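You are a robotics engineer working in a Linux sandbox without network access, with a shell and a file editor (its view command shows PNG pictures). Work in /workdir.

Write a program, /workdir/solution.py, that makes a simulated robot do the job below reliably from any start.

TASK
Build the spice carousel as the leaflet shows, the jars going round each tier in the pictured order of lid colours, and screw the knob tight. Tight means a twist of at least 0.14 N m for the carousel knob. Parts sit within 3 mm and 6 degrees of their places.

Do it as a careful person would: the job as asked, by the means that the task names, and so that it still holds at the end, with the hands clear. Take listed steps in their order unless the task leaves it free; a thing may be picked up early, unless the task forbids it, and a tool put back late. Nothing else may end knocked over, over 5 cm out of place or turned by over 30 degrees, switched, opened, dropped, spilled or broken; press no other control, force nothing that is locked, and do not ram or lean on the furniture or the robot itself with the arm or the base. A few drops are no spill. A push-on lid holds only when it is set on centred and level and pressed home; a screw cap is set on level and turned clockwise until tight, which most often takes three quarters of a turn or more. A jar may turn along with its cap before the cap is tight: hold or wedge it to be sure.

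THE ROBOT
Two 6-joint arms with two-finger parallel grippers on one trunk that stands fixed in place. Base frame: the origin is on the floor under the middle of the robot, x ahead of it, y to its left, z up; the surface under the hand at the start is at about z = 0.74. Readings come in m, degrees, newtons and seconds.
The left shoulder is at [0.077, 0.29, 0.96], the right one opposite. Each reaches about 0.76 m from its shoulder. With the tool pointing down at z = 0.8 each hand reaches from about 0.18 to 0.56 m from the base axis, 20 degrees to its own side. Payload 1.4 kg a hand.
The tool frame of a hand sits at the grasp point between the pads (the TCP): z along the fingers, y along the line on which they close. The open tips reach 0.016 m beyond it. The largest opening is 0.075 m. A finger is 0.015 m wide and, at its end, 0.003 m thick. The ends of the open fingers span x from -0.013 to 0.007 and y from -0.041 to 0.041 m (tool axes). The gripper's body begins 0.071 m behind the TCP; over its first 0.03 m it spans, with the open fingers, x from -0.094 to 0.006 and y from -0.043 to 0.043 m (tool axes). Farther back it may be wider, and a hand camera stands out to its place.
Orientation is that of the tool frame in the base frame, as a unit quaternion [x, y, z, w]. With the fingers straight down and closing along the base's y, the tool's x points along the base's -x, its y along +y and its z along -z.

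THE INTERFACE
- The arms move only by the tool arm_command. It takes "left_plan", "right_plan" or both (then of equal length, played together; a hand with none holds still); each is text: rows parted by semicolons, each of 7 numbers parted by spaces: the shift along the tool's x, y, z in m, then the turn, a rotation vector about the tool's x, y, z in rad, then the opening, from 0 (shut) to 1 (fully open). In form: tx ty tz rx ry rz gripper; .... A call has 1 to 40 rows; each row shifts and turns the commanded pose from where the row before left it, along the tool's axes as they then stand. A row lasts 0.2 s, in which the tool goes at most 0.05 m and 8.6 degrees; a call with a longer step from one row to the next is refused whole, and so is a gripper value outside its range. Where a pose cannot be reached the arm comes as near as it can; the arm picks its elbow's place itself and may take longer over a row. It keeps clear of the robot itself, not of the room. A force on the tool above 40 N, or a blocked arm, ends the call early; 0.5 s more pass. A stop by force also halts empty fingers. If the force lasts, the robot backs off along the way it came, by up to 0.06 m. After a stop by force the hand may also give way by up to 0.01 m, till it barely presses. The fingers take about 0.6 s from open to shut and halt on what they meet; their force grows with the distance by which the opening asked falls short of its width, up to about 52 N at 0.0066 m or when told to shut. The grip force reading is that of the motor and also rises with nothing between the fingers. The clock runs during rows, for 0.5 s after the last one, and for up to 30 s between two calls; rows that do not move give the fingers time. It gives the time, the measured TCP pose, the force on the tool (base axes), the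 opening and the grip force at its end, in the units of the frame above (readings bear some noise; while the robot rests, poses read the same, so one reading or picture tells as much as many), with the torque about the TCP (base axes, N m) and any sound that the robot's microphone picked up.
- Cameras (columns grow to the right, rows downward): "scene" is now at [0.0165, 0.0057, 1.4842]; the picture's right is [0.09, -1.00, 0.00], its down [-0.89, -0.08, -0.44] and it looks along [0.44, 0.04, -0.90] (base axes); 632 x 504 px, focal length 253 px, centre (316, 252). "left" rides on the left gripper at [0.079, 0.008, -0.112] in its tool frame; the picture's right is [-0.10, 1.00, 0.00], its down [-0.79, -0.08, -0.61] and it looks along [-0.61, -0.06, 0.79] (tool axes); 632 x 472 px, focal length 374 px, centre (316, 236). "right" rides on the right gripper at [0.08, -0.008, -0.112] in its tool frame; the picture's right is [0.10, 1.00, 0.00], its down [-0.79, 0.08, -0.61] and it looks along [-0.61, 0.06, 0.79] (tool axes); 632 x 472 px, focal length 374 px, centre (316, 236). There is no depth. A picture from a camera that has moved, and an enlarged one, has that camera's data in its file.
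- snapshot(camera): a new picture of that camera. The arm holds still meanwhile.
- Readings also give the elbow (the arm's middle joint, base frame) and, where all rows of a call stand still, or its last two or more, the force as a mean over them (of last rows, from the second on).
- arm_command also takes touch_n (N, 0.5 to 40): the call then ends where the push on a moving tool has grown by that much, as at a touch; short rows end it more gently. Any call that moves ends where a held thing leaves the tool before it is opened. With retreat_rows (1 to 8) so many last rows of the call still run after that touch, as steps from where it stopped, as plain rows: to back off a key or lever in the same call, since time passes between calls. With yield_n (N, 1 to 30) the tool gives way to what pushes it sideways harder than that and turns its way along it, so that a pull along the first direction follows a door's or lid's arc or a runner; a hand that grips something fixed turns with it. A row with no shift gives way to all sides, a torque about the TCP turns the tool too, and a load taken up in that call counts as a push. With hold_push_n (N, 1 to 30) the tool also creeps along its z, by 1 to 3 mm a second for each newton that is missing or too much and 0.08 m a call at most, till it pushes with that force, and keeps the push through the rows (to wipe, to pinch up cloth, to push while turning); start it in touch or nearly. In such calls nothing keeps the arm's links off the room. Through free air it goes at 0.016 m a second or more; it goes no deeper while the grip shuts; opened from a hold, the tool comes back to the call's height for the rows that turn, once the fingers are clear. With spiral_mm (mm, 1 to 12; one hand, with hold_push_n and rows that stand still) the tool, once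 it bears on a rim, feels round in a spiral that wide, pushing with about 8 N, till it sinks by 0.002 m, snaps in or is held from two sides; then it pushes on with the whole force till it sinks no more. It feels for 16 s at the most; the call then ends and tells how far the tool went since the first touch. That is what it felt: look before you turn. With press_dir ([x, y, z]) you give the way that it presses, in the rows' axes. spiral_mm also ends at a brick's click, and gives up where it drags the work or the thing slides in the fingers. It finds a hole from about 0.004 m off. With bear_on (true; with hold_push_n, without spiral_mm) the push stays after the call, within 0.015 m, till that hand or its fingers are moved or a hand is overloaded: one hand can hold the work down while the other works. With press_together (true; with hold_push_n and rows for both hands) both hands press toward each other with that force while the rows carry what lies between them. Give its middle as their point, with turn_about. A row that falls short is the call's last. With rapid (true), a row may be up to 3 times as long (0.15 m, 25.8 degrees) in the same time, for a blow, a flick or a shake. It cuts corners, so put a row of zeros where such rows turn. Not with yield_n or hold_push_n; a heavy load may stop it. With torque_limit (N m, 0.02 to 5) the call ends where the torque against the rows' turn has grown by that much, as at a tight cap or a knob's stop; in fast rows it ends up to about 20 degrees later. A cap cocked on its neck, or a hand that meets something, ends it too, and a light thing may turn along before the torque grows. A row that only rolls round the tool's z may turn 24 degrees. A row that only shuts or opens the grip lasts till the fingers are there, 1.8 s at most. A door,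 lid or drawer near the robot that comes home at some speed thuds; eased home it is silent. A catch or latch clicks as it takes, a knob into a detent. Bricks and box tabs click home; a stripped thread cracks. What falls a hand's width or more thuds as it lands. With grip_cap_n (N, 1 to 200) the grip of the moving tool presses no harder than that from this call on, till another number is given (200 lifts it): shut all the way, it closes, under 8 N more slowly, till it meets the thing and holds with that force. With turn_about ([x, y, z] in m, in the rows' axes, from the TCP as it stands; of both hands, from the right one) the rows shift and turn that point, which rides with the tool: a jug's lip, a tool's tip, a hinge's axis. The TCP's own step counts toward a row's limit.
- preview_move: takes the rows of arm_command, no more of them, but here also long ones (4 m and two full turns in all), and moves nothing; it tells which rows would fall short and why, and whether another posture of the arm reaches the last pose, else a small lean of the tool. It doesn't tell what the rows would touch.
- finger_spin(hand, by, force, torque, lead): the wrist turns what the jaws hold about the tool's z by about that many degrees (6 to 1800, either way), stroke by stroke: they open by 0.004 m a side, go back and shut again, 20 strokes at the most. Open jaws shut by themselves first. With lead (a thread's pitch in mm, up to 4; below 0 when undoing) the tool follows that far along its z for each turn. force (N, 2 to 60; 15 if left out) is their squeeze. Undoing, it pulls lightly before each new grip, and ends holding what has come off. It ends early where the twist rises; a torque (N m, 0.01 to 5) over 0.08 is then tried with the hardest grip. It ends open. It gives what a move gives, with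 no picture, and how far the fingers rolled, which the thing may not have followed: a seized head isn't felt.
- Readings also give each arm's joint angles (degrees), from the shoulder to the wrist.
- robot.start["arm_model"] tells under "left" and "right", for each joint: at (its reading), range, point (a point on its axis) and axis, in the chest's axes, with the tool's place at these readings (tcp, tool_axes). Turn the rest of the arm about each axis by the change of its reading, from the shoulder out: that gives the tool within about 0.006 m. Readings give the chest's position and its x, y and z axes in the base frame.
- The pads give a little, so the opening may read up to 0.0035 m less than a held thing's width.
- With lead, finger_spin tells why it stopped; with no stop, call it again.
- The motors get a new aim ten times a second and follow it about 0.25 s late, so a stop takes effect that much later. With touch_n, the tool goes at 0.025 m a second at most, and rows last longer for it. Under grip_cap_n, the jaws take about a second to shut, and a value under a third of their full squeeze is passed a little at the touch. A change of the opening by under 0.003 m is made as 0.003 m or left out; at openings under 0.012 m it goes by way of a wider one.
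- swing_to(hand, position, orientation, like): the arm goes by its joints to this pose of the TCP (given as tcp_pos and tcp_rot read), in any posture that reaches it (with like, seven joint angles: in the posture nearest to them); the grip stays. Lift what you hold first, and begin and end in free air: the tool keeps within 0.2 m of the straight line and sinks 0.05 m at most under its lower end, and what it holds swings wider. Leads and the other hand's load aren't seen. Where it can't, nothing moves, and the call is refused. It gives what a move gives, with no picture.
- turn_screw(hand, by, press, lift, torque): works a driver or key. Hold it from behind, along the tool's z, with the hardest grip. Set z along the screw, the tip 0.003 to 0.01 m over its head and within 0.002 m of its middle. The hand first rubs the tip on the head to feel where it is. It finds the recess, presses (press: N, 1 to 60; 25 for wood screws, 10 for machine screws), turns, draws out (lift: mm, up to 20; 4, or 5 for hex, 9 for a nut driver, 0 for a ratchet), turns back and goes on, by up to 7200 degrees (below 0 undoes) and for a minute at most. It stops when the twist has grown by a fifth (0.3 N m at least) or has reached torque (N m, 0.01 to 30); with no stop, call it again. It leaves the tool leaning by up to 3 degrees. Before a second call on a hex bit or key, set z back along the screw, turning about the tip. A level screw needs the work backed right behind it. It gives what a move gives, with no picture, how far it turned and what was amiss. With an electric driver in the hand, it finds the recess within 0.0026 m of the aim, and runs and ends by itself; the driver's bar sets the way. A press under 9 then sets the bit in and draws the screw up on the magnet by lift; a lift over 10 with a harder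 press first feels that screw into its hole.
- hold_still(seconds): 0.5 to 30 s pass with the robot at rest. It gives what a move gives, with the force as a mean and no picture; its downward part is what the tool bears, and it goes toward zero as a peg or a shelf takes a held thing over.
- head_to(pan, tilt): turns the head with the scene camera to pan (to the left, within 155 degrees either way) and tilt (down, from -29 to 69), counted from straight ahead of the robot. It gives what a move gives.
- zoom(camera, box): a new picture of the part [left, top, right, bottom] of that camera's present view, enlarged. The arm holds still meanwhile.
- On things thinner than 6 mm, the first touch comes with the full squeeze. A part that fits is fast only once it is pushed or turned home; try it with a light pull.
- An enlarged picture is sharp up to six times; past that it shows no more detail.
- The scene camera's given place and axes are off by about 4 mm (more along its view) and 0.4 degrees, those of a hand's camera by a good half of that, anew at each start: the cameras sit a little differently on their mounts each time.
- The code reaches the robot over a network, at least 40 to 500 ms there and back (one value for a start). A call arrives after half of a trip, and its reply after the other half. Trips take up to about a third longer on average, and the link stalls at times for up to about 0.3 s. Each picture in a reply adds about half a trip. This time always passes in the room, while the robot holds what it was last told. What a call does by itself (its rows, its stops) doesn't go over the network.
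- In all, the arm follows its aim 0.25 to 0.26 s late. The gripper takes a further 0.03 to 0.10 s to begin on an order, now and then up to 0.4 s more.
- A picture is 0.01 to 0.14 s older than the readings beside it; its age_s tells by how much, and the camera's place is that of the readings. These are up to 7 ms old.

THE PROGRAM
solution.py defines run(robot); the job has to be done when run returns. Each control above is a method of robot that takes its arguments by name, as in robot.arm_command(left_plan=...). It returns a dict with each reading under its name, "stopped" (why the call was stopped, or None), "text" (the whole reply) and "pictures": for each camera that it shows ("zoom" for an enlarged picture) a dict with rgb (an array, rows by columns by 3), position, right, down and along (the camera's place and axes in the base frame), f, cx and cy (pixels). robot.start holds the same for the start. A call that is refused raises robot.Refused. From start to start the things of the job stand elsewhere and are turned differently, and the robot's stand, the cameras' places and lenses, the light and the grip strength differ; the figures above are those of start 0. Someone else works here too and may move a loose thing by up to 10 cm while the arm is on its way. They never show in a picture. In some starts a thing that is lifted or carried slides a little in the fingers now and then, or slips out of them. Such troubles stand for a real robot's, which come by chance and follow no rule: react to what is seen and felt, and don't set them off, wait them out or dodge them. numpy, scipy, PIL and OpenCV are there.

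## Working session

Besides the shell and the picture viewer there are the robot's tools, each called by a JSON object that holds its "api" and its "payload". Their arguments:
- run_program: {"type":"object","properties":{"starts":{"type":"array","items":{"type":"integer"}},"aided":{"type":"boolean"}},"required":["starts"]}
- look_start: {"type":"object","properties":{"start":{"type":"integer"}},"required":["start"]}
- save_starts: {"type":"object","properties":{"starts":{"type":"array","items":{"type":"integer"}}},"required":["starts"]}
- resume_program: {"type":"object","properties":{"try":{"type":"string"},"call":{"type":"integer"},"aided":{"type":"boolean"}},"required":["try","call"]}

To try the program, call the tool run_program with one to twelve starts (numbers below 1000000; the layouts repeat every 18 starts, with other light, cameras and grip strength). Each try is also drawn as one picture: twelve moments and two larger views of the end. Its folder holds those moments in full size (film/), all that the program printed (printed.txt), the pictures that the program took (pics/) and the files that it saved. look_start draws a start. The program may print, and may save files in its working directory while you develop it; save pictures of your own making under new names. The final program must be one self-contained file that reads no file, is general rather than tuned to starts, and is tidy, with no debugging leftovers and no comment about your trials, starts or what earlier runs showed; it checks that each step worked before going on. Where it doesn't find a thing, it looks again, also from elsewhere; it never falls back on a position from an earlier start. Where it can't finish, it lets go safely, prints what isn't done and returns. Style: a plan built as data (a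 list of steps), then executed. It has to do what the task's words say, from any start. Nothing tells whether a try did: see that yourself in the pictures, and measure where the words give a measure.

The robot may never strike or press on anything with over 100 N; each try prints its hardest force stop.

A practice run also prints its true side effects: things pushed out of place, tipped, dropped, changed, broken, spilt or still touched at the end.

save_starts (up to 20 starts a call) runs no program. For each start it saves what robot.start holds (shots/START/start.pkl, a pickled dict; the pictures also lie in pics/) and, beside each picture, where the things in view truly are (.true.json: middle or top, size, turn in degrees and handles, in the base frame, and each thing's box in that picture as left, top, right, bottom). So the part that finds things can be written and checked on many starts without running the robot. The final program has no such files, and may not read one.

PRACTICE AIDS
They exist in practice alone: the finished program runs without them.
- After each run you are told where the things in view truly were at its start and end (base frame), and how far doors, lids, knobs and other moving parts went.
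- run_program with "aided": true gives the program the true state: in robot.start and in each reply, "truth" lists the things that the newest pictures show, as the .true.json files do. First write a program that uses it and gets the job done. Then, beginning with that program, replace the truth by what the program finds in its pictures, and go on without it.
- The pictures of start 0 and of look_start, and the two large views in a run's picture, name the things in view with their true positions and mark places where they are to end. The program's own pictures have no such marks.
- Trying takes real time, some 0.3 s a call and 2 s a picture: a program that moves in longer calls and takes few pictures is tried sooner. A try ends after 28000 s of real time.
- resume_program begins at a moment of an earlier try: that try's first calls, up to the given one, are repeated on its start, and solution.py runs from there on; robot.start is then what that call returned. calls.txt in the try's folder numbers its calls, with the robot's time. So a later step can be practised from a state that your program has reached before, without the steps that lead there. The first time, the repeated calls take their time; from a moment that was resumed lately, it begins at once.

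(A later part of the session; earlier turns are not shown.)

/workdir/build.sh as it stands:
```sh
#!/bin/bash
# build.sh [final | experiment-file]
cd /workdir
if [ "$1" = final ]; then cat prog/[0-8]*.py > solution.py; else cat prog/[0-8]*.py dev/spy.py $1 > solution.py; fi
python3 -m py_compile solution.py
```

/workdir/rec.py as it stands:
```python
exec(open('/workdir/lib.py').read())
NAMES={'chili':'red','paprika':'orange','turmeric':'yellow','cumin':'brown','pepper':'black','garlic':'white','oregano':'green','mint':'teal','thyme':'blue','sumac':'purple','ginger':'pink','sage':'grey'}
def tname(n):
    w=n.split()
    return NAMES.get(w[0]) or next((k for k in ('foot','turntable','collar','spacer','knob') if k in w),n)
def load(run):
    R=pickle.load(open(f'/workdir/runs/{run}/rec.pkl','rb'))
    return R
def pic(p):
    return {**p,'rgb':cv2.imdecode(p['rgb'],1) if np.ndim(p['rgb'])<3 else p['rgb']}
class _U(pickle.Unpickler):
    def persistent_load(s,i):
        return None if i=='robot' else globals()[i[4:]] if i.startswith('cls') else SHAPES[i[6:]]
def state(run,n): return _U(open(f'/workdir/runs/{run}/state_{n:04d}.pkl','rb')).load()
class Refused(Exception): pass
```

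{"api": "run_program", "payload": {"starts": [1063,1081,1099,1117]}}

```text
start 1063: the program ran to its end; ended at 157 s after 58 calls; force stops 0; side effects: none; picture: runs/037_start1063/film.png
truly, at the start (base frame, m): carousel foot middle [0.348, -0.006, 0.834], turned -93.0 degrees; jar turntable middle [0.468, 0.435, 0.76], turned -74.0 degrees; brass collar middle [0.268, 0.201, 0.746], turned -71.0 degrees; jar turntable middle [0.394, -0.387, 0.76], turned -69.0 degrees; brass collar middle [0.266, 0.13, 0.746], turned -100.0 degrees; spacer tube middle [0.358, 0.169, 0.765], turned 48.0 degrees; chili jar middle [0.195, 0.031, 0.774], turned -75.0 degrees; paprika jar middle [0.487, -0.053, 0.774], turned 133.0 degrees; turmeric jar middle [0.518, 0.111, 0.774], turned 148.0 degrees; cumin jar middle [0.392, -0.128, 0.774], turned 96.0 degrees; pepper jar middle [0.211, -0.061, 0.774], turned -158.0 degrees; garlic jar middle [0.223, 0.271, 0.774], turned 21.0 degrees; oregano jar middle [0.296, -0.146, 0.774], turned -93.0 degrees; mint jar middle [0.366, 0.252, 0.774], turned -8.0 degrees; thyme jar middle [0.301, -0.225, 0.774], turned -7.0 degrees; sumac jar middle [0.296, 0.413, 0.774], turned -140.0 degrees
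truly, at the end (base frame, m): carousel foot middle [0.348, -0.006, 0.834], turned -93.0 degrees; jar turntable middle [0.468, 0.435, 0.76], turned -74.0 degrees; brass collar middle [0.268, 0.201, 0.746], turned -71.0 degrees; jar turntable middle [0.394, -0.387, 0.76], turned -69.0 degrees; brass collar middle [0.266, 0.13, 0.746], turned -100.0 degrees; spacer tube middle [0.358, 0.169, 0.765], turned 48.0 degrees; chili jar middle [0.195, 0.031, 0.774], turned -75.0 degrees; paprika jar middle [0.487, -0.053, 0.774], turned 133.0 degrees; turmeric jar middle [0.518, 0.111, 0.774], turned 148.0 degrees; cumin jar middle [0.392, -0.128, 0.774], turned 96.0 degrees; pepper jar middle [0.211, -0.061, 0.774], turned -158.0 degrees; garlic jar middle [0.223, 0.271, 0.774], turned 21.0 degrees; oregano jar middle [0.296, -0.146, 0.774], turned -93.0 degrees; mint jar middle [0.366, 0.252, 0.774], turned -8.0 degrees; thyme jar middle [0.301, -0.225, 0.774], turned -7.0 degrees; sumac jar middle [0.296, 0.413, 0.774], turned -140.0 degrees
knob [[ 181.34 -200.3   755.42]] cost 10.9 w 24 lean -20 tilt -15 short 7.6
held: short 2.6 opening 22.6 from 31.6
put False
calls 58 t 157.2 cpu 27

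start 1081: the program ran to its end; ended at 128 s after 55 calls; force stops 0; side effects: none; picture: runs/037_start1081/film.png
truly, at the start (base frame, m): carousel foot middle [0.348, -0.007, 0.834], turned -93.0 degrees; jar turntable middle [0.468, 0.434, 0.76], turned -74.0 degrees; brass collar middle [0.268, 0.201, 0.746], turned -71.0 degrees; jar turntable middle [0.394, -0.387, 0.76], turned -69.0 degrees; brass collar middle [0.266, 0.13, 0.746], turned -100.0 degrees; spacer tube middle [0.358, 0.169, 0.765], turned 48.0 degrees; chili jar middle [0.195, 0.03, 0.774], turned -75.0 degrees; paprika jar middle [0.487, -0.053, 0.774], turned 133.0 degrees; turmeric jar middle [0.518, 0.111, 0.774], turned 148.0 degrees; cumin jar middle [0.392, -0.128, 0.774], turned 96.0 degrees; pepper jar middle [0.211, -0.061, 0.774], turned -158.0 degrees; garlic jar middle [0.223, 0.271, 0.774], turned 21.0 degrees; oregano jar middle [0.296, -0.146, 0.774], turned -93.0 degrees; mint jar middle [0.367, 0.252, 0.774], turned -8.0 degrees; thyme jar middle [0.301, -0.225, 0.774], turned -7.0 degrees; sumac jar middle [0.296, 0.413, 0.774], turned -140.0 degrees
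truly, at the end (base frame, m): carousel foot middle [0.348, -0.007, 0.834], turned -93.0 degrees; jar turntable middle [0.468, 0.434, 0.76], turned -74.0 degrees; brass collar middle [0.268, 0.201, 0.746], turned -71.0 degrees; jar turntable middle [0.394, -0.387, 0.76], turned -69.0 degrees; brass collar middle [0.266, 0.13, 0.746], turned -100.0 degrees; spacer tube middle [0.358, 0.169, 0.765], turned 48.0 degrees; chili jar middle [0.195, 0.03, 0.774], turned -75.0 degrees; paprika jar middle [0.487, -0.053, 0.774], turned 133.0 degrees; turmeric jar middle [0.518, 0.111, 0.774], turned 148.0 degrees; cumin jar middle [0.392, -0.128, 0.774], turned 96.0 degrees; pepper jar middle [0.211, -0.061, 0.774], turned -158.0 degrees; garlic jar middle [0.223, 0.271, 0.774], turned 21.0 degrees; oregano jar middle [0.296, -0.146, 0.774], turned -93.0 degrees; mint jar middle [0.367, 0.252, 0.774], turned -8.0 degrees; thyme jar middle [0.301, -0.225, 0.774], turned -7.0 degrees; sumac jar middle [0.296, 0.413, 0.774], turned -140.0 degrees
knob [[ 181.04 -200.31  755.42]] cost 10.9 w 24 lean -20 tilt -15 short 7.6
held: short 2.5 opening 22.6 from 31.6
put False
calls 55 t 128.0 cpu 26

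start 1099: the program ran to its end; ended at 139 s after 58 calls; force stops 0; side effects: none; picture: runs/037_start1099/film.png
truly, at the start (base frame, m): carousel foot middle [0.348, -0.006, 0.834], turned -93.0 degrees; jar turntable middle [0.468, 0.435, 0.76], turned -74.0 degrees; brass collar middle [0.268, 0.201, 0.746], turned -71.0 degrees; jar turntable middle [0.394, -0.387, 0.76], turned -69.0 degrees; brass collar middle [0.266, 0.13, 0.746], turned -100.0 degrees; spacer tube middle [0.358, 0.169, 0.765], turned 48.0 degrees; chili jar middle [0.195, 0.031, 0.774], turned -75.0 degrees; paprika jar middle [0.487, -0.053, 0.774], turned 133.0 degrees; turmeric jar middle [0.518, 0.111, 0.774], turned 148.0 degrees; cumin jar middle [0.392, -0.128, 0.774], turned 96.0 degrees; pepper jar middle [0.211, -0.061, 0.774], turned -158.0 degrees; garlic jar middle [0.223, 0.271, 0.774], turned 21.0 degrees; oregano jar middle [0.296, -0.146, 0.774], turned -93.0 degrees; mint jar middle [0.366, 0.252, 0.774], turned -8.0 degrees; thyme jar middle [0.301, -0.225, 0.774], turned -7.0 degrees; sumac jar middle [0.296, 0.413, 0.774], turned -140.0 degrees
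truly, at the end (base frame, m): carousel foot middle [0.348, -0.006, 0.834], turned -93.0 degrees; jar turntable middle [0.468, 0.435, 0.76], turned -74.0 degrees; brass collar middle [0.268, 0.201, 0.746], turned -71.0 degrees; jar turntable middle [0.394, -0.387, 0.76], turned -69.0 degrees; brass collar middle [0.266, 0.13, 0.746], turned -100.0 degrees; spacer tube middle [0.358, 0.169, 0.765], turned 48.0 degrees; chili jar middle [0.195, 0.031, 0.774], turned -75.0 degrees; paprika jar middle [0.487, -0.053, 0.774], turned 133.0 degrees; turmeric jar middle [0.518, 0.111, 0.774], turned 148.0 degrees; cumin jar middle [0.392, -0.128, 0.774], turned 96.0 degrees; pepper jar middle [0.211, -0.061, 0.774], turned -158.0 degrees; garlic jar middle [0.223, 0.271, 0.774], turned 21.0 degrees; oregano jar middle [0.296, -0.146, 0.774], turned -93.0 degrees; mint jar middle [0.366, 0.252, 0.774], turned -8.0 degrees; thyme jar middle [0.301, -0.225, 0.774], turned -7.0 degrees; sumac jar middle [0.296, 0.413, 0.774], turned -140.0 degrees
knob [[ 180.9  -201.33  755.42]] cost 11.0 w 24 lean -20 tilt -15 short 7.6
held: short 2.5 opening 22.5 from 31.6
put False
calls 58 t 138.7 cpu 27

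start 1117: the program ran to its end; ended at 148 s after 58 calls; force stops 0; side effects: none; picture: runs/037_start1117/film.png
truly, at the start (base frame, m): carousel foot middle [0.348, -0.007, 0.834], turned -93.0 degrees; jar turntable middle [0.468, 0.434, 0.76], turned -74.0 degrees; brass collar middle [0.268, 0.201, 0.746], turned -71.0 degrees; jar turntable middle [0.394, -0.387, 0.76], turned -69.0 degrees; brass collar middle [0.266, 0.13, 0.746], turned -100.0 degrees; spacer tube middle [0.358, 0.169, 0.765], turned 48.0 degrees; chili jar middle [0.195, 0.03, 0.774], turned -75.0 degrees; paprika jar middle [0.487, -0.053, 0.774], turned 133.0 degrees; turmeric jar middle [0.518, 0.111, 0.774], turned 148.0 degrees; cumin jar middle [0.392, -0.128, 0.774], turned 96.0 degrees; pepper jar middle [0.211, -0.061, 0.774], turned -158.0 degrees; garlic jar middle [0.223, 0.271, 0.774], turned 21.0 degrees; oregano jar middle [0.296, -0.146, 0.774], turned -93.0 degrees; mint jar middle [0.367, 0.252, 0.774], turned -8.0 degrees; thyme jar middle [0.301, -0.225, 0.774], turned -7.0 degrees; sumac jar middle [0.296, 0.413, 0.774], turned -140.0 degrees
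truly, at the end (base frame, m): carousel foot middle [0.348, -0.007, 0.834], turned -93.0 degrees; jar turntable middle [0.468, 0.434, 0.76], turned -74.0 degrees; brass collar middle [0.268, 0.201, 0.746], turned -71.0 degrees; jar turntable middle [0.394, -0.387, 0.76], turned -69.0 degrees; brass collar middle [0.266, 0.13, 0.746], turned -100.0 degrees; spacer tube middle [0.358, 0.169, 0.765], turned 48.0 degrees; chili jar middle [0.195, 0.03, 0.774], turned -75.0 degrees; paprika jar middle [0.487, -0.053, 0.774], turned 133.0 degrees; turmeric jar middle [0.518, 0.111, 0.774], turned 148.0 degrees; cumin jar middle [0.392, -0.128, 0.774], turned 96.0 degrees; pepper jar middle [0.211, -0.061, 0.774], turned -158.0 degrees; garlic jar middle [0.223, 0.271, 0.774], turned 21.0 degrees; oregano jar middle [0.296, -0.146, 0.774], turned -93.0 degrees; mint jar middle [0.367, 0.252, 0.774], turned -8.0 degrees; thyme jar middle [0.301, -0.225, 0.774], turned -7.0 degrees; sumac jar middle [0.296, 0.413, 0.774], turned -140.0 degrees
knob [[ 180.81 -200.95  755.42]] cost 11.2 w 24 lean -20 tilt -15 short 7.6
held: short 2.7 opening 22.4 from 31.6
put False
calls 58 t 147.5 cpu 27
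```

```bash
cd /workdir && ./build.sh final; python3 t17.py 0 0 1 2 3 4 5 6 7 8 > /tmp/a.txt 2>&1 & cd /workdir; python3 t17.py 0 9 10 11 12 13 14 15 16 17 > /tmp/b.txt 2>&1; wait; cat /tmp/a.txt /tmp/b.txt
```

```text
0 | 0 | 66s | knob [0.354 0.086] 23s: knob l 2.2 t10 h14 l90
1 | 0 | 84s | carousel  24s:  | knob [ 0.191 -0.225] 26s: put lying [ 0.41 -0.36]
2 | 0 | 41s | carousel  4s: orange r 0.1 t50 h50 l90, put standing [ 0.34 -0.01] | teal [0.612 0.095] 12s: spin 80, purple r 1.5 t60 h-30 l90
3 | 0 | 43s
4 | 0 | 39s | carousel  5s: purple l 0.1 t35 h-30 l90, put standing [0.5  0.23]
5 | 0 | 31s
6 | 0 | 46s
7 | 0 | 60s | blue [ 0.568 -0.156] 13s: spin 80, pink l 1.2 t45 h-50 l90 | teal [0.695 0.247] 13s: spin 80, blue l 1.3 t40 h-100 l30
8 | 0 | 55s | knob  0s: l stroke 80 slack 41 tilt 45 | purple [0.543 0.311] 6s: spin 80, grey r 0.2 t50 h-0 l90 | blue [ 0.319 -0.327] 11s: spin 80, purple l 1.0 t45 h-90 l60 | green [ 0.394 -0.194] 15s: spin 80, blue l 1.3 t45 h-60 l90
9 | 0 | 51s
10 | 0 | 34s
11 | 0 | 58s | carousel  22s: knob l 0.4 t-20 h-73 l90, put standing [0.44 0.36]
12 | 0 | 36s
13 | 0 | 42s | knob  0s: r stroke 80 slack 39 tilt 45
14 | 0 | 46s | carousel  12s: blue r 0.1 t5 h30 l90, put standing [ 0.35 -0.31]
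15 | 0 | 37s
16 | 0 | 33s
17 | 0 | 57s | carousel  13s: collar r 0.2 t-10 h40 l90, put standing [ 0.35 -0.26]
```

```bash
cd /workdir && ./build.sh final && cp solution.py solution_v038.py && cp -r prog prog_v038 && awk 'length>120{print FILENAME": "FNR": "length}' solution.py; python3 -m pyflakes solution.py 2>/dev/null | head; wc -l solution.py; grep -n "open(\"\|pickle\|truth\|import " solution.py
```

```text
2010 solution.py
8:from collections import namedtuple
9:from functools import partial
10:from itertools import islice
12:import cv2
13:import numpy as np
14:from scipy.linalg import block_diag
15:from scipy.ndimage import maximum_filter
16:from scipy.optimize import linear_sum_assignment
17:from scipy.spatial import ConvexHull
18:from scipy.spatial.transform import Rotation
```

{"api": "run_program", "payload": {"starts": [130,131,132,133,134,135,137,139,144,145,162,163]}}

```text
start 130: the program ran to its end; ended at 1628 s after 656 calls; force stops 0; side effects: none; picture: runs/038_start130/film.png
truly, at the start (base frame, m): carousel foot middle [0.43, -0.02, 0.834], turned -90.0 degrees; jar turntable middle [0.438, 0.395, 0.76], turned -72.0 degrees; brass collar middle [0.401, 0.166, 0.746], turned -120.0 degrees; jar turntable middle [0.465, -0.432, 0.76], turned 26.0 degrees; brass collar middle [0.325, -0.198, 0.746], turned -50.0 degrees; spacer tube middle [0.326, -0.079, 0.765], turned -2.0 degrees; chili jar middle [0.28, 0.203, 0.774], turned -103.0 degrees; paprika jar middle [0.563, -0.168, 0.774], turned -149.0 degrees; turmeric jar middle [0.396, 0.236, 0.774], turned -172.0 degrees; cumin jar middle [0.292, 0.132, 0.774], turned 94.0 degrees; pepper jar middle [0.575, -0.265, 0.774], turned 13.0 degrees; garlic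 jar middle [0.285, 0.303, 0.774], turned 157.0 degrees; oregano jar middle [0.45, -0.189, 0.774], turned -72.0 degrees; mint jar middle [0.637, 0.226, 0.774], turned 77.0 degrees; thyme jar middle [0.567, -0.088, 0.774], turned -145.0 degrees; sumac jar middle [0.572, -0.01, 0.774], turned -147.0 degrees
truly, at the end (base frame, m): jar turntable middle [0.431, -0.02, 0.88], turned -127.0 degrees; jar turntable middle [0.431, -0.02, 0.79], turned 60.0 degrees; brass collar middle [0.43, -0.02, 0.906], turned -46.0 degrees; cumin jar middle [0.431, 0.037, 0.809], turned -165.0 degrees; pepper jar middle [0.38, 0.009, 0.809], turned 133.0 degrees; garlic jar middle [0.382, -0.049, 0.809], turned -122.0 degrees; oregano jar middle [0.424, -0.075, 0.899], turned -33.0 degrees; mint jar middle [0.477, -0.055, 0.899], turned 60.0 degrees; thyme jar middle [0.483, 0.003, 0.899], turned 179.0 degrees; sumac jar middle [0.438, 0.037, 0.899], turned -154.0 degrees; ginger jar middle [0.386, 0.014, 0.899], turned -174.0 degrees; sage jar middle [0.379, -0.041, 0.899], turned -43.0 degrees; carousel knob middle [0.43, -0.02, 0.942], turned 154.0 degrees
thread turntable: the right arm was stopped: stopped in row 8 (right hand): the held thing left the tool; the commanded pose is now the measured one
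The carousel is built and its knob is tight.

start 131: the program ran to its end; ended at 1468 s after 629 calls; force stops 0; side effects: none; picture: runs/038_start131/film.png
truly, at the start (base frame, m): carousel foot middle [0.416, 0.042, 0.834], turned -94.0 degrees; jar turntable middle [0.43, 0.39, 0.76], turned -90.0 degrees; brass collar middle [0.269, 0.121, 0.746], turned -101.0 degrees; jar turntable middle [0.397, -0.421, 0.76], turned 146.0 degrees; brass collar middle [0.376, 0.177, 0.746], turned 70.0 degrees; spacer tube middle [0.27, 0.302, 0.765], turned -108.0 degrees; chili jar middle [0.294, 0.387, 0.774], turned -166.0 degrees; paprika jar middle [0.521, -0.116, 0.774], turned -142.0 degrees; turmeric jar middle [0.416, -0.11, 0.774], turned -176.0 degrees; cumin jar middle [0.511, -0.199, 0.774], turned 129.0 degrees; pepper jar middle [0.577, -0.308, 0.774], turned 95.0 degrees; garlic jar middle [0.588, 0.237, 0.774], turned 60.0 degrees; oregano jar middle [0.259, -0.214, 0.774], turned -27.0 degrees; mint jar middle [0.453, 0.206, 0.774], turned -1.0 degrees; thyme jar middle [0.261, 0.047, 0.774], turned -10.0 degrees; sumac jar middle [0.286, 0.244, 0.774], turned -11.0 degrees
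truly, at the end (base frame, m): jar turntable middle [0.416, 0.042, 0.79], turned -151.0 degrees; brass collar middle [0.417, 0.042, 0.906], turned -41.0 degrees; jar turntable middle [0.417, 0.042, 0.88], turned -150.0 degrees; chili jar middle [0.389, 0.092, 0.809], turned 54.0 degrees; paprika jar middle [0.359, 0.044, 0.809], turned -16.0 degrees; turmeric jar middle [0.388, -0.006, 0.809], turned 143.0 degrees; oregano jar middle [0.447, -0.006, 0.899], turned -46.0 degrees; mint jar middle [0.475, 0.042, 0.899], turned -12.0 degrees; thyme jar middle [0.445, 0.092, 0.899], turned 114.0 degrees; sumac jar middle [0.389, 0.091, 0.899], turned -43.0 degrees; ginger jar middle [0.361, 0.041, 0.899], turned -117.0 degrees; sage jar middle [0.39, -0.007, 0.899], turned -17.0 degrees; carousel knob middle [0.416, 0.042, 0.942], turned 74.0 degrees
load red: the red part has been moved
The carousel is built and its knob is tight.

start 132: the program ran to its end; ended at 1395 s after 599 calls; force stops 0; side effects: none; picture: runs/038_start132/film.png
truly, at the start (base frame, m): carousel foot middle [0.38, 0.03, 0.834], turned -90.0 degrees; jar turntable middle [0.493, 0.411, 0.76], turned 178.0 degrees; brass collar middle [0.432, 0.229, 0.746], turned 176.0 degrees; jar turntable middle [0.422, -0.379, 0.76], turned -153.0 degrees; brass collar middle [0.195, -0.265, 0.746], turned -38.0 degrees; spacer tube middle [0.337, -0.095, 0.765], turned 137.0 degrees; chili jar middle [0.361, 0.247, 0.774], turned -80.0 degrees; paprika jar middle [0.249, 0.016, 0.774], turned 40.0 degrees; turmeric jar middle [0.324, 0.43, 0.774], turned -117.0 degrees; cumin jar middle [0.295, -0.182, 0.774], turned -162.0 degrees; pepper jar middle [0.245, -0.067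, 0.774], turned 94.0 degrees; garlic jar middle [0.359, 0.324, 0.774], turned 130.0 degrees; oregano jar middle [0.194, -0.173, 0.774], turned 115.0 degrees; mint jar middle [0.459, 0.161, 0.774], turned -174.0 degrees; thyme jar middle [0.516, 0.011, 0.774], turned -159.0 degrees; sumac jar middle [0.189, 0.228, 0.774], turned 157.0 degrees
truly, at the end (base frame, m): jar turntable middle [0.38, 0.03, 0.79], turned 117.0 degrees; jar turntable middle [0.381, 0.03, 0.88], turned -101.0 degrees; brass collar middle [0.381, 0.03, 0.906], turned 121.0 degrees; paprika jar middle [0.332, 0.06, 0.809], turned 70.0 degrees; turmeric jar middle [0.33, 0.004, 0.809], turned 172.0 degrees; cumin jar middle [0.378, -0.027, 0.809], turned 178.0 degrees; oregano jar middle [0.4, -0.024, 0.899], turned 44.0 degrees; mint jar middle [0.438, 0.019, 0.899], turned -175.0 degrees; thyme jar middle [0.418, 0.073, 0.899], turned -158.0 degrees; sumac jar middle [0.362, 0.085, 0.899], turned -122.0 degrees; ginger jar middle [0.325, 0.04, 0.899], turned -125.0 degrees; sage jar middle [0.344, -0.012, 0.899], turned 10.0 degrees; carousel knob middle [0.38, 0.03, 0.942], turned -178.0 degrees
The carousel is built and its knob is tight.

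start 133: the program ran to its end; ended at 1483 s after 702 calls; force stops 0; side effects: none; picture: runs/038_start133/film.png
truly, at the start (base frame, m): carousel foot middle [0.48, 0.03, 0.834], turned -90.0 degrees; jar turntable middle [0.499, 0.446, 0.76], turned 92.0 degrees; brass collar middle [0.563, 0.198, 0.746], turned 49.0 degrees; jar turntable middle [0.526, -0.362, 0.76], turned 79.0 degrees; brass collar middle [0.404, 0.152, 0.746], turned -171.0 degrees; spacer tube middle [0.344, 0.272, 0.765], turned -142.0 degrees; chili jar middle [0.439, 0.28, 0.774], turned -4.0 degrees; paprika jar middle [0.451, -0.189, 0.774], turned -111.0 degrees; turmeric jar middle [0.426, 0.217, 0.774], turned -169.0 degrees; cumin jar middle [0.607, -0.051, 0.774], turned 1.0 degrees; pepper jar middle [0.328, -0.1, 0.774], turned 32.0 degrees; garlic jar middle [0.493, 0.166, 0.774], turned -7.0 degrees; oregano jar middle [0.291, -0.251, 0.774], turned -61.0 degrees; mint jar middle [0.689, 0.249, 0.774], turned 59.0 degrees; thyme jar middle [0.564, -0.153, 0.774], turned -157.0 degrees; sumac jar middle [0.321, 0.152, 0.774], turned 81.0 degrees
truly, at the end (base frame, m): carousel foot middle [0.48, 0.03, 0.834], turned -90.0 degrees; jar turntable middle [0.481, 0.03, 0.88], turned 117.0 degrees; brass collar middle [0.481, 0.03, 0.906], turned 80.0 degrees; jar turntable middle [0.48, 0.03, 0.79], turned 131.0 degrees; chili jar middle [0.426, 0.047, 0.809], turned -35.0 degrees; paprika jar middle [0.438, -0.008, 0.809], turned -151.0 degrees; turmeric jar middle [0.49, -0.027, 0.809], turned -171.0 degrees; oregano jar middle [0.529, -0.001, 0.899], turned -61.0 degrees; mint jar middle [0.532, 0.055, 0.899], turned -20.0 degrees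; thyme jar middle [0.485, 0.087, 0.899], turned 133.0 degrees; sumac jar middle [0.433, 0.062, 0.899], turned 147.0 degrees; ginger jar middle [0.431, 0.005, 0.899], turned 102.0 degrees; sage jar middle [0.477, -0.025, 0.899], turned -84.0 degrees; carousel knob middle [0.48, 0.03, 0.942], turned 133.0 degrees
load white: the white part has been moved
The carousel is built and its knob is tight.

start 134: the program ran to its end; ended at 1838 s after 765 calls; force stops 0; side effects: none; picture: runs/038_start134/film.png
truly, at the start (base frame, m): carousel foot middle [0.524, 0.028, 0.834], turned -85.0 degrees; jar turntable middle [0.455, 0.476, 0.76], turned 99.0 degrees; brass collar middle [0.441, 0.257, 0.746], turned -3.0 degrees; jar turntable middle [0.594, -0.311, 0.76], turned -18.0 degrees; brass collar middle [0.271, 0.051, 0.746], turned -68.0 degrees; spacer tube middle [0.402, -0.1, 0.765], turned -65.0 degrees; chili jar middle [0.38, 0.141, 0.774], turned 161.0 degrees; paprika jar middle [0.309, -0.053, 0.774], turned -88.0 degrees; turmeric jar middle [0.458, 0.194, 0.774], turned -157.0 degrees; cumin jar middle [0.314, -0.138, 0.774], turned -11.0 degrees; pepper jar middle [0.62, -0.123, 0.774], turned 115.0 degrees; garlic jar middle [0.482, 0.315, 0.774], turned 103.0 degrees; oregano jar middle [0.394, -0.197, 0.774], turned 94.0 degrees; mint jar middle [0.296, 0.225, 0.774], turned -14.0 degrees; thyme jar middle [0.319, -0.329, 0.774], turned -86.0 degrees; sumac jar middle [0.543, 0.308, 0.774], turned -177.0 degrees
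truly, at the end (base frame, m): carousel foot middle [0.524, 0.028, 0.834], turned -85.0 degrees; jar turntable middle [0.524, 0.027, 0.88], turned -98.0 degrees; jar turntable middle [0.524, 0.027, 0.79], turned 62.0 degrees; brass collar middle [0.524, 0.028, 0.906], turned -166.0 degrees; chili jar middle [0.475, -0.004, 0.809], turned -48.0 degrees; paprika jar middle [0.527, -0.029, 0.809], turned -39.0 degrees; pepper jar middle [0.522, 0.085, 0.809], turned 34.0 degrees; garlic jar middle [0.474, 0.053, 0.809], turned 110.0 degrees; oregano jar middle [0.558, 0.073, 0.899], turned 85.0 degrees; mint jar middle [0.503, 0.08, 0.899], turned 56.0 degrees; thyme jar middle [0.468, 0.034, 0.899], turned -24.0 degrees; sumac jar middle [0.49, -0.018, 0.899], turned -94.0 degrees; ginger jar middle [0.545, -0.025, 0.899], turned -158.0 degrees; sage jar middle [0.58, 0.021, 0.899], turned 158.0 degrees; carousel knob middle [0.524, 0.028, 0.942], turned 178.0 degrees
thread turntable: the right arm was stopped: stopped in row 7 (right hand): the held thing left the tool; the commanded pose is now the measured one
load orange: the orange part has been moved
The carousel is built and its knob is tight.

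start 135: the program ran to its end; ended at 1578 s after 743 calls; force stops 0; side effects: none; picture: runs/038_start135/film.png
truly, at the start (base frame, m): carousel foot middle [0.377, -0.076, 0.834], turned -90.0 degrees; jar turntable middle [0.379, 0.358, 0.76], turned -83.0 degrees; brass collar middle [0.184, 0.061, 0.746], turned 37.0 degrees; jar turntable middle [0.383, -0.432, 0.76], turned 4.0 degrees; brass collar middle [0.323, -0.189, 0.746], turned -97.0 degrees; spacer tube middle [0.488, 0.038, 0.765], turned 76.0 degrees; chili jar middle [0.331, 0.127, 0.774], turned 5.0 degrees; paprika jar middle [0.249, -0.192, 0.774], turned 71.0 degrees; turmeric jar middle [0.346, 0.054, 0.774], turned -66.0 degrees; cumin jar middle [0.532, -0.229, 0.774], turned 19.0 degrees; pepper jar middle [0.298, -0.276, 0.774], turned 42.0 degrees; garlic jar middle [0.518, -0.089, 0.774], turned -158.0 degrees; oregano jar middle [0.229, -0.422, 0.774], turned -140.0 degrees; mint jar middle [0.204, -0.014, 0.774], turned -141.0 degrees; thyme jar middle [0.385, -0.234, 0.774], turned 174.0 degrees; sumac jar middle [0.261, 0.134, 0.774], turned 86.0 degrees
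truly, at the end (base frame, m): jar turntable middle [0.377, -0.076, 0.88], turned -142.0 degrees; brass collar middle [0.377, -0.076, 0.906], turned -32.0 degrees; jar turntable middle [0.376, -0.075, 0.79], turned 38.0 degrees; paprika jar middle [0.342, -0.03, 0.809], turned 121.0 degrees; turmeric jar middle [0.321, -0.084, 0.809], turned -14.0 degrees; cumin jar middle [0.356, -0.127, 0.809], turned 19.0 degrees; oregano jar middle [0.357, -0.13, 0.899], turned 150.0 degrees; mint jar middle [0.414, -0.121, 0.899], turned 142.0 degrees; thyme jar middle [0.435, -0.068, 0.899], turned 164.0 degrees; sumac jar middle [0.398, -0.022, 0.899], turned 44.0 degrees; ginger jar middle [0.342, -0.032, 0.899], turned -74.0 degrees; sage jar middle [0.322, -0.084, 0.899], turned -180.0 degrees; carousel knob middle [0.377, -0.076, 0.942], turned -151.0 degrees
thread turntable: the right arm was stopped: stopped in row 8 (right hand): the held thing left the tool; the commanded pose is now the measured one
load yellow: the left arm was stopped: stopped in row 7 (left hand): the held thing left the tool; the commanded pose is now the measured one
load grey: the right arm was stopped: stopped in row 6 (right hand): the held thing left the tool; the commanded pose is now the measured one
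The carousel is built and its knob is tight.

start 137: the program ran to its end; ended at 1349 s after 637 calls; force stops 0; side effects: none; picture: runs/038_start137/film.png
truly, at the start (base frame, m): carousel foot middle [0.382, 0.049, 0.834], turned -96.0 degrees; jar turntable middle [0.332, 0.496, 0.76], turned 22.0 degrees; brass collar middle [0.22, 0.144, 0.746], turned -33.0 degrees; jar turntable middle [0.358, -0.428, 0.76], turned -84.0 degrees; brass collar middle [0.359, 0.178, 0.746], turned 58.0 degrees; spacer tube middle [0.193, 0.094, 0.765], turned -66.0 degrees; chili jar middle [0.588, 0.223, 0.774], turned -171.0 degrees; paprika jar middle [0.502, 0.131, 0.774], turned 176.0 degrees; turmeric jar middle [0.339, 0.254, 0.774], turned -159.0 degrees; cumin jar middle [0.352, -0.226, 0.774], turned -2.0 degrees; pepper jar middle [0.442, -0.246, 0.774], turned 123.0 degrees; garlic jar middle [0.486, 0.232, 0.774], turned 125.0 degrees; oregano jar middle [0.442, -0.156, 0.774], turned 87.0 degrees; mint jar middle [0.364, -0.126, 0.774], turned 178.0 degrees; thyme jar middle [0.28, -0.086, 0.774], turned 157.0 degrees; sumac jar middle [0.284, 0.189, 0.774], turned -77.0 degrees
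truly, at the end (base frame, m): jar turntable middle [0.382, 0.049, 0.79], turned -66.0 degrees; brass collar middle [0.382, 0.049, 0.906], turned -69.0 degrees; jar turntable middle [0.382, 0.049, 0.88], turned -10.0 degrees; turmeric jar middle [0.337, 0.082, 0.809], turned 180.0 degrees; cumin jar middle [0.329, 0.027, 0.809], turned 148.0 degrees; pepper jar middle [0.376, -0.006, 0.809], turned 167.0 degrees; oregano jar middle [0.427, 0.013, 0.899], turned 157.0 degrees; mint jar middle [0.436, 0.068, 0.899], turned -138.0 degrees; thyme jar middle [0.392, 0.105, 0.899], turned -93.0 degrees; sumac jar middle [0.339, 0.085, 0.899], turned -84.0 degrees; ginger jar middle [0.33, 0.029, 0.899], turned -40.0 degrees; sage jar middle [0.373, -0.006, 0.899], turned -103.0 degrees; carousel knob middle [0.382, 0.049, 0.942], turned 158.0 degrees
The carousel is built and its knob is tight.

start 139: the program ran to its end; ended at 1833 s after 835 calls; force stops 0; side effects: none; picture: runs/038_start139/film.png
truly, at the start (base frame, m): carousel foot middle [0.539, -0.075, 0.834], turned 6.0 degrees; jar turntable middle [0.598, 0.292, 0.76], turned 137.0 degrees; brass collar middle [0.378, -0.237, 0.746], turned -40.0 degrees; jar turntable middle [0.385, -0.436, 0.76], turned -96.0 degrees; brass collar middle [0.55, 0.043, 0.746], turned 160.0 degrees; spacer tube middle [0.351, 0.131, 0.765], turned -41.0 degrees; chili jar middle [0.371, 0.074, 0.774], turned -168.0 degrees; paprika jar middle [0.576, -0.401, 0.774], turned 69.0 degrees; turmeric jar middle [0.515, 0.123, 0.774], turned 153.0 degrees; cumin jar middle [0.392, -0.089, 0.774], turned -102.0 degrees; pepper jar middle [0.623, -0.326, 0.774], turned 103.0 degrees; garlic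 jar middle [0.304, 0.245, 0.774], turned 66.0 degrees; oregano jar middle [0.534, -0.313, 0.774], turned 99.0 degrees; mint jar middle [0.375, -0.148, 0.774], turned 0.0 degrees; thyme jar middle [0.439, -0.236, 0.774], turned -74.0 degrees; sumac jar middle [0.555, -0.23, 0.774], turned -141.0 degrees
truly, at the end (base frame, m): carousel foot middle [0.539, -0.075, 0.834], turned 6.0 degrees; jar turntable middle [0.54, -0.075, 0.79], turned 180.0 degrees; brass collar middle [0.539, -0.075, 0.906], turned -78.0 degrees; jar turntable middle [0.539, -0.076, 0.88], turned -110.0 degrees; chili jar middle [0.539, -0.132, 0.809], turned -175.0 degrees; cumin jar middle [0.54, -0.019, 0.809], turned -75.0 degrees; pepper jar middle [0.49, -0.045, 0.809], turned 176.0 degrees; garlic jar middle [0.491, -0.104, 0.809], turned 156.0 degrees; oregano jar middle [0.487, -0.056, 0.899], turned 101.0 degrees; mint jar middle [0.497, -0.113, 0.899], turned 98.0 degrees; thyme jar middle [0.55, -0.131, 0.899], turned 28.0 degrees; sumac jar middle [0.592, -0.094, 0.899], turned 29.0 degrees; ginger jar middle [0.583, -0.038, 0.899], turned -57.0 degrees; sage jar middle [0.528, -0.02, 0.899], turned -65.0 degrees; carousel knob middle [0.539, -0.075, 0.942], turned -171.0 degrees
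load grey: the grey part has been moved
load grey: the right arm was stopped: stopped in row 8 (right hand): the held thing left the tool; the commanded pose is now the measured one
load teal: the left arm was stopped: stopped in row 8 (left hand): the held thing left the tool; the commanded pose is now the measured one
The carousel is built and its knob is tight.

start 144: the program ran to its end; ended at 1375 s after 612 calls; force stops 0; side effects: none; picture: runs/038_start144/film.png
truly, at the start (base frame, m): carousel foot middle [0.38, -0.02, 0.834], turned -90.0 degrees; jar turntable middle [0.374, 0.418, 0.76], turned 56.0 degrees; brass collar middle [0.242, 0.02, 0.746], turned 66.0 degrees; jar turntable middle [0.371, -0.383, 0.76], turned -89.0 degrees; brass collar middle [0.329, -0.216, 0.746], turned -115.0 degrees; spacer tube middle [0.307, -0.131, 0.765], turned 77.0 degrees; chili jar middle [0.462, 0.107, 0.774], turned -83.0 degrees; paprika jar middle [0.402, -0.195, 0.774], turned -13.0 degrees; turmeric jar middle [0.203, 0.199, 0.774], turned -167.0 degrees; cumin jar middle [0.252, -0.238, 0.774], turned 90.0 degrees; pepper jar middle [0.549, -0.243, 0.774], turned 37.0 degrees; garlic jar middle [0.387, 0.234, 0.774], turned -83.0 degrees; oregano jar middle [0.5, -0.166, 0.774], turned 14.0 degrees; mint jar middle [0.528, 0.042, 0.774], turned -103.0 degrees; thyme jar middle [0.542, -0.022, 0.774], turned -164.0 degrees; sumac jar middle [0.308, 0.185, 0.774], turned 95.0 degrees
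truly, at the end (base frame, m): jar turntable middle [0.381, -0.02, 0.88], turned 0.0 degrees; jar turntable middle [0.38, -0.02, 0.79], turned -36.0 degrees; brass collar middle [0.381, -0.02, 0.906], turned -104.0 degrees; chili jar middle [0.357, 0.032, 0.809], turned -120.0 degrees; paprika jar middle [0.322, -0.013, 0.809], turned 107.0 degrees; turmeric jar middle [0.346, -0.067, 0.809], turned 33.0 degrees; oregano jar middle [0.382, -0.076, 0.899], turned 33.0 degrees; mint jar middle [0.431, -0.049, 0.899], turned -81.0 degrees; thyme jar middle [0.43, 0.01, 0.899], turned 165.0 degrees; sumac jar middle [0.381, 0.036, 0.899], turned 53.0 degrees; ginger jar middle [0.332, 0.008, 0.899], turned 168.0 degrees; sage jar middle [0.332, -0.048, 0.899], turned 135.0 degrees; carousel knob middle [0.38, -0.02, 0.942], turned -167.0 degrees
The carousel is built and its knob is tight.

start 145: the program ran to its end; ended at 1547 s after 603 calls; force stops 0; side effects: none; picture: runs/038_start145/film.png
truly, at the start (base frame, m): carousel foot middle [0.348, -0.007, 0.834], turned -93.0 degrees; jar turntable middle [0.468, 0.434, 0.76], turned -74.0 degrees; brass collar middle [0.268, 0.201, 0.746], turned -71.0 degrees; jar turntable middle [0.394, -0.387, 0.76], turned -69.0 degrees; brass collar middle [0.266, 0.13, 0.746], turned -100.0 degrees; spacer tube middle [0.358, 0.169, 0.765], turned 48.0 degrees; chili jar middle [0.195, 0.03, 0.774], turned -75.0 degrees; paprika jar middle [0.487, -0.053, 0.774], turned 133.0 degrees; turmeric jar middle [0.518, 0.111, 0.774], turned 148.0 degrees; cumin jar middle [0.392, -0.128, 0.774], turned 96.0 degrees; pepper jar middle [0.211, -0.061, 0.774], turned -158.0 degrees; garlic jar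 middle [0.223, 0.271, 0.774], turned 21.0 degrees; oregano jar middle [0.296, -0.146, 0.774], turned -93.0 degrees; mint jar middle [0.367, 0.252, 0.774], turned -8.0 degrees; thyme jar middle [0.301, -0.225, 0.774], turned -7.0 degrees; sumac jar middle [0.296, 0.413, 0.774], turned -140.0 degrees
truly, at the end (base frame, m): jar turntable middle [0.349, -0.007, 0.88], turned -141.0 degrees; brass collar middle [0.348, -0.007, 0.906], turned -53.0 degrees; jar turntable middle [0.348, -0.007, 0.79], turned -21.0 degrees; chili jar middle [0.291, -0.017, 0.809], turned 125.0 degrees; paprika jar middle [0.329, -0.06, 0.809], turned 92.0 degrees; garlic jar middle [0.312, 0.038, 0.809], turned 58.0 degrees; oregano jar middle [0.329, -0.06, 0.899], turned -142.0 degrees; mint jar middle [0.385, -0.053, 0.899], turned -68.0 degrees; thyme jar middle [0.406, 0.002, 0.899], turned -68.0 degrees; sumac jar middle [0.37, 0.046, 0.899], turned -123.0 degrees; ginger jar middle [0.314, 0.037, 0.899], turned -45.0 degrees; sage jar middle [0.293, -0.015, 0.899], turned 29.0 degrees; carousel knob middle [0.348, -0.006, 0.942], turned -82.0 degrees
The carousel is built and its knob is tight.

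start 162: the program ran to its end; ended at 1363 s after 605 calls; force stops 0; side effects: none; picture: runs/038_start162/film.png
truly, at the start (base frame, m): carousel foot middle [0.38, -0.02, 0.834], turned -90.0 degrees; jar turntable middle [0.374, 0.418, 0.76], turned 56.0 degrees; brass collar middle [0.242, 0.02, 0.746], turned 66.0 degrees; jar turntable middle [0.371, -0.383, 0.76], turned -89.0 degrees; brass collar middle [0.329, -0.216, 0.746], turned -115.0 degrees; spacer tube middle [0.307, -0.131, 0.765], turned 77.0 degrees; chili jar middle [0.462, 0.107, 0.774], turned -83.0 degrees; paprika jar middle [0.402, -0.195, 0.774], turned -13.0 degrees; turmeric jar middle [0.203, 0.199, 0.774], turned -167.0 degrees; cumin jar middle [0.252, -0.238, 0.774], turned 90.0 degrees; pepper jar middle [0.549, -0.243, 0.774], turned 37.0 degrees; garlic jar middle [0.387, 0.234, 0.774], turned -83.0 degrees; oregano jar middle [0.5, -0.166, 0.774], turned 14.0 degrees; mint jar middle [0.528, 0.042, 0.774], turned -103.0 degrees; thyme jar middle [0.542, -0.022, 0.774], turned -164.0 degrees; sumac jar middle [0.308, 0.185, 0.774], turned 95.0 degrees
truly, at the end (base frame, m): jar turntable middle [0.381, -0.02, 0.88], turned 1.0 degrees; jar turntable middle [0.38, -0.02, 0.79], turned -35.0 degrees; brass collar middle [0.38, -0.02, 0.906], turned -104.0 degrees; chili jar middle [0.356, 0.031, 0.809], turned -120.0 degrees; paprika jar middle [0.322, -0.014, 0.809], turned 106.0 degrees; turmeric jar middle [0.346, -0.068, 0.809], turned 33.0 degrees; oregano jar middle [0.382, -0.076, 0.899], turned 35.0 degrees; mint jar middle [0.43, -0.048, 0.899], turned -80.0 degrees; thyme jar middle [0.43, 0.01, 0.899], turned 178.0 degrees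; sumac jar middle [0.379, 0.037, 0.899], turned 35.0 degrees; ginger jar middle [0.332, 0.008, 0.899], turned 174.0 degrees; sage jar middle [0.333, -0.049, 0.899], turned 135.0 degrees; carousel knob middle [0.38, -0.02, 0.942], turned -164.0 degrees
The carousel is built and its knob is tight.

start 163: the program ran to its end; ended at 1402 s after 640 calls; force stops 0; side effects: none; picture: runs/038_start163/film.png
truly, at the start (base frame, m): carousel foot middle [0.348, -0.007, 0.834], turned -93.0 degrees; jar turntable middle [0.468, 0.434, 0.76], turned -74.0 degrees; brass collar middle [0.268, 0.201, 0.746], turned -71.0 degrees; jar turntable middle [0.394, -0.387, 0.76], turned -69.0 degrees; brass collar middle [0.266, 0.13, 0.746], turned -100.0 degrees; spacer tube middle [0.358, 0.169, 0.765], turned 48.0 degrees; chili jar middle [0.195, 0.03, 0.774], turned -75.0 degrees; paprika jar middle [0.487, -0.053, 0.774], turned 133.0 degrees; turmeric jar middle [0.518, 0.111, 0.774], turned 148.0 degrees; cumin jar middle [0.392, -0.128, 0.774], turned 96.0 degrees; pepper jar middle [0.211, -0.061, 0.774], turned -158.0 degrees; garlic jar middle [0.223, 0.271, 0.774], turned 21.0 degrees; oregano jar middle [0.296, -0.146, 0.774], turned -93.0 degrees; mint jar middle [0.367, 0.252, 0.774], turned -8.0 degrees; thyme jar middle [0.301, -0.225, 0.774], turned -7.0 degrees; sumac jar middle [0.296, 0.413, 0.774], turned -140.0 degrees
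truly, at the end (base frame, m): carousel foot middle [0.348, -0.006, 0.834], turned -93.0 degrees; jar turntable middle [0.348, -0.007, 0.88], turned -141.0 degrees; brass collar middle [0.348, -0.007, 0.906], turned -63.0 degrees; jar turntable middle [0.348, -0.007, 0.79], turned -11.0 degrees; chili jar middle [0.294, -0.027, 0.809], turned 125.0 degrees; garlic jar middle [0.305, 0.029, 0.809], turned -153.0 degrees; oregano jar middle [0.329, -0.06, 0.899], turned -133.0 degrees; mint jar middle [0.385, -0.052, 0.899], turned -67.0 degrees; thyme jar middle [0.405, 0.003, 0.899], turned -76.0 degrees; sumac jar middle [0.369, 0.046, 0.899], turned -131.0 degrees; ginger jar middle [0.312, 0.036, 0.899], turned -44.0 degrees; sage jar middle [0.293, -0.016, 0.899], turned 29.0 degrees; carousel knob middle [0.348, -0.006, 0.942], turned -55.0 degrees
The carousel is built and its knob is tight.
```

```bash
cd /workdir && cmp solution.py solution_v038.py && cmp solution.py runs/038_start163/solution.py && echo same-build; ls runs/038_start130 runs/038_start130/film; ls runs/038_start130/pics | tail -6; tail -5 runs/038_start130/calls.txt | cut -c1-200; grep -c "torque" runs/038_start*/calls.txt
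```

```text
same-build
runs/038_start130:
calls.txt
film
film.png
pics
printed.txt
solution.py

runs/038_start130/film:
00_0s.png
01_46s.png
02_109s.png
03_164s.png
04_229s.png
05_373s.png
06_523s.png
07_805s.png
08_954s.png
09_1128s.png
10_1397s.png
11_1628s.png
713_zoom.json
713_zoom.png
714_zoom.json
714_zoom.png
715_zoom.json
715_zoom.png
652 1624.3 s zoom
653 1625.2 s zoom
654 1626.2 s zoom
655 1627.1 s zoom
656 1628.0 s zoom
runs/038_start130/calls.txt:0
runs/038_start131/calls.txt:0
runs/038_start132/calls.txt:0
runs/038_start133/calls.txt:0
runs/038_start134/calls.txt:0
runs/038_start135/calls.txt:0
runs/038_start137/calls.txt:0
runs/038_start139/calls.txt:0
runs/038_start144/calls.txt:0
runs/038_start145/calls.txt:0
runs/038_start162/calls.txt:0
runs/038_start163/calls.txt:0
```

View /workdir/runs/038_start145/film.png

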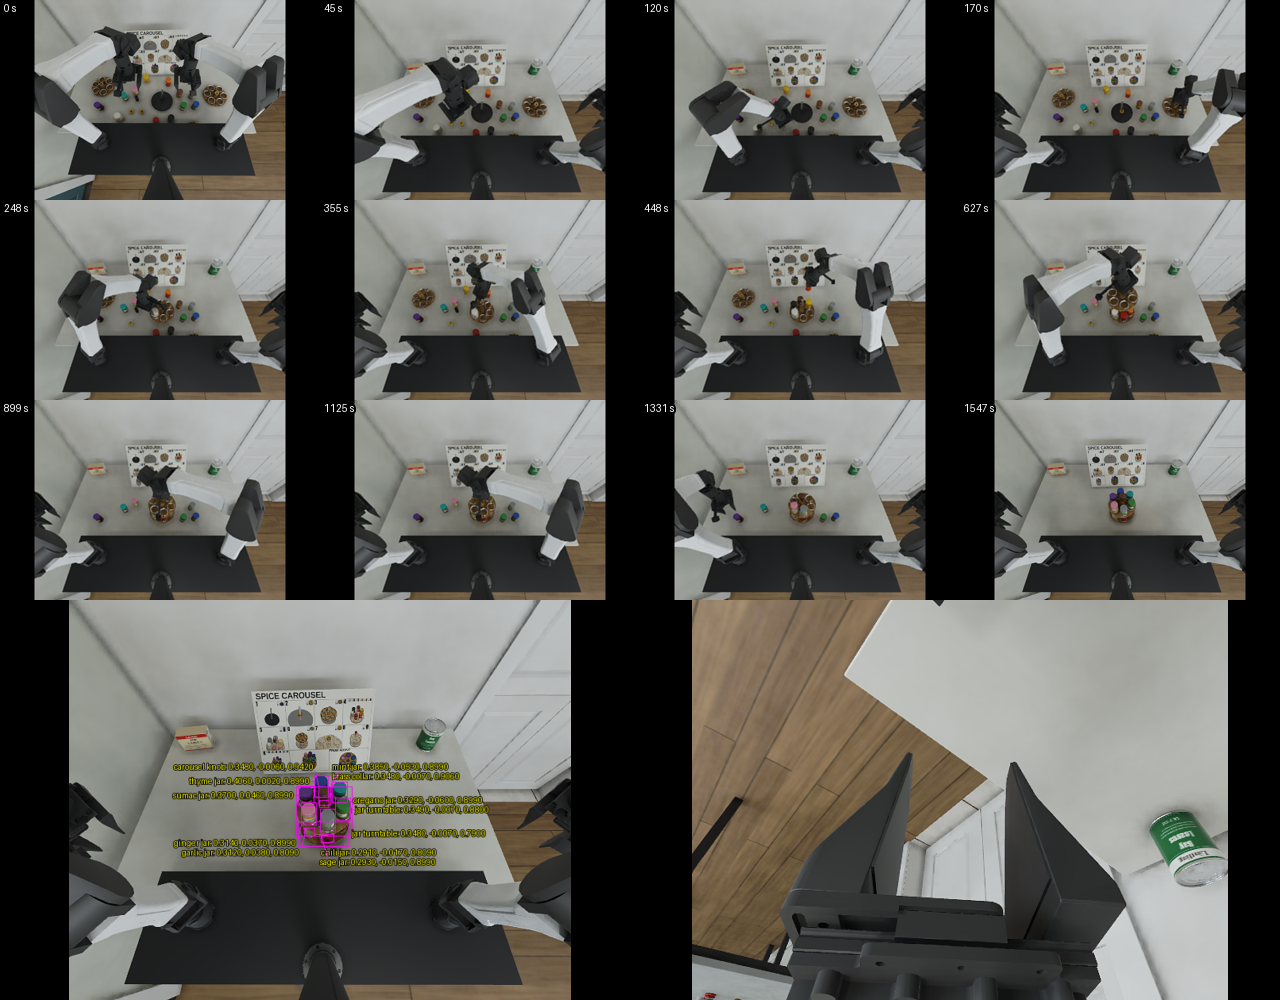

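```bash
cd /workdir && cmp solution.py solution_v038.py && echo same && python3 -m py_compile solution.py && wc solution.py && ls -d runs/038_* && ls runs/038_start130 runs/038_start130/film && for d in runs/038_start*; do echo "== $d"; tail -n 4 $d/printed.txt; done
```

```text
same
 2010 11898 99085 solution.py
runs/038_start130
runs/038_start131
runs/038_start132
runs/038_start133
runs/038_start134
runs/038_start135
runs/038_start137
runs/038_start139
runs/038_start144
runs/038_start145
runs/038_start162
runs/038_start163
runs/038_start130:
calls.txt
film
film.png
pics
printed.txt
solution.py

runs/038_start130/film:
00_0s.png
01_46s.png
02_109s.png
03_164s.png
04_229s.png
05_373s.png
06_523s.png
07_805s.png
08_954s.png
09_1128s.png
10_1397s.png
11_1628s.png
== runs/038_start130
thread turntable: the right arm was stopped: stopped in row 8 (right hand): the held thing left the tool; the commanded pose is now the measured one
The carousel is built and its knob is tight.
== runs/038_start131
load red: the red part has been moved
The carousel is built and its knob is tight.
== runs/038_start132
The carousel is built and its knob is tight.
== runs/038_start133
load white: the white part has been moved
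The carousel is built and its knob is tight.
== runs/038_start134
thread turntable: the right arm was stopped: stopped in row 7 (right hand): the held thing left the tool; the commanded pose is now the measured one
load orange: the orange part has been moved
The carousel is built and its knob is tight.
== runs/038_start135
thread turntable: the right arm was stopped: stopped in row 8 (right hand): the held thing left the tool; the commanded pose is now the measured one
load yellow: the left arm was stopped: stopped in row 7 (left hand): the held thing left the tool; the commanded pose is now the measured one
load grey: the right arm was stopped: stopped in row 6 (right hand): the held thing left the tool; the commanded pose is now the measured one
The carousel is built and its knob is tight.
== runs/038_start137
The carousel is built and its knob is tight.
== runs/038_start139
load grey: the grey part has been moved
load grey: the right arm was stopped: stopped in row 8 (right hand): the held thing left the tool; the commanded pose is now the measured one
load teal: the left arm was stopped: stopped in row 8 (left hand): the held thing left the tool; the commanded pose is now the measured one
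The carousel is built and its knob is tight.
== runs/038_start144
The carousel is built and its knob is tight.
== runs/038_start145
The carousel is built and its knob is tight.
== runs/038_start162
The carousel is built and its knob is tight.
== runs/038_start163
The carousel is built and its knob is tight.
```

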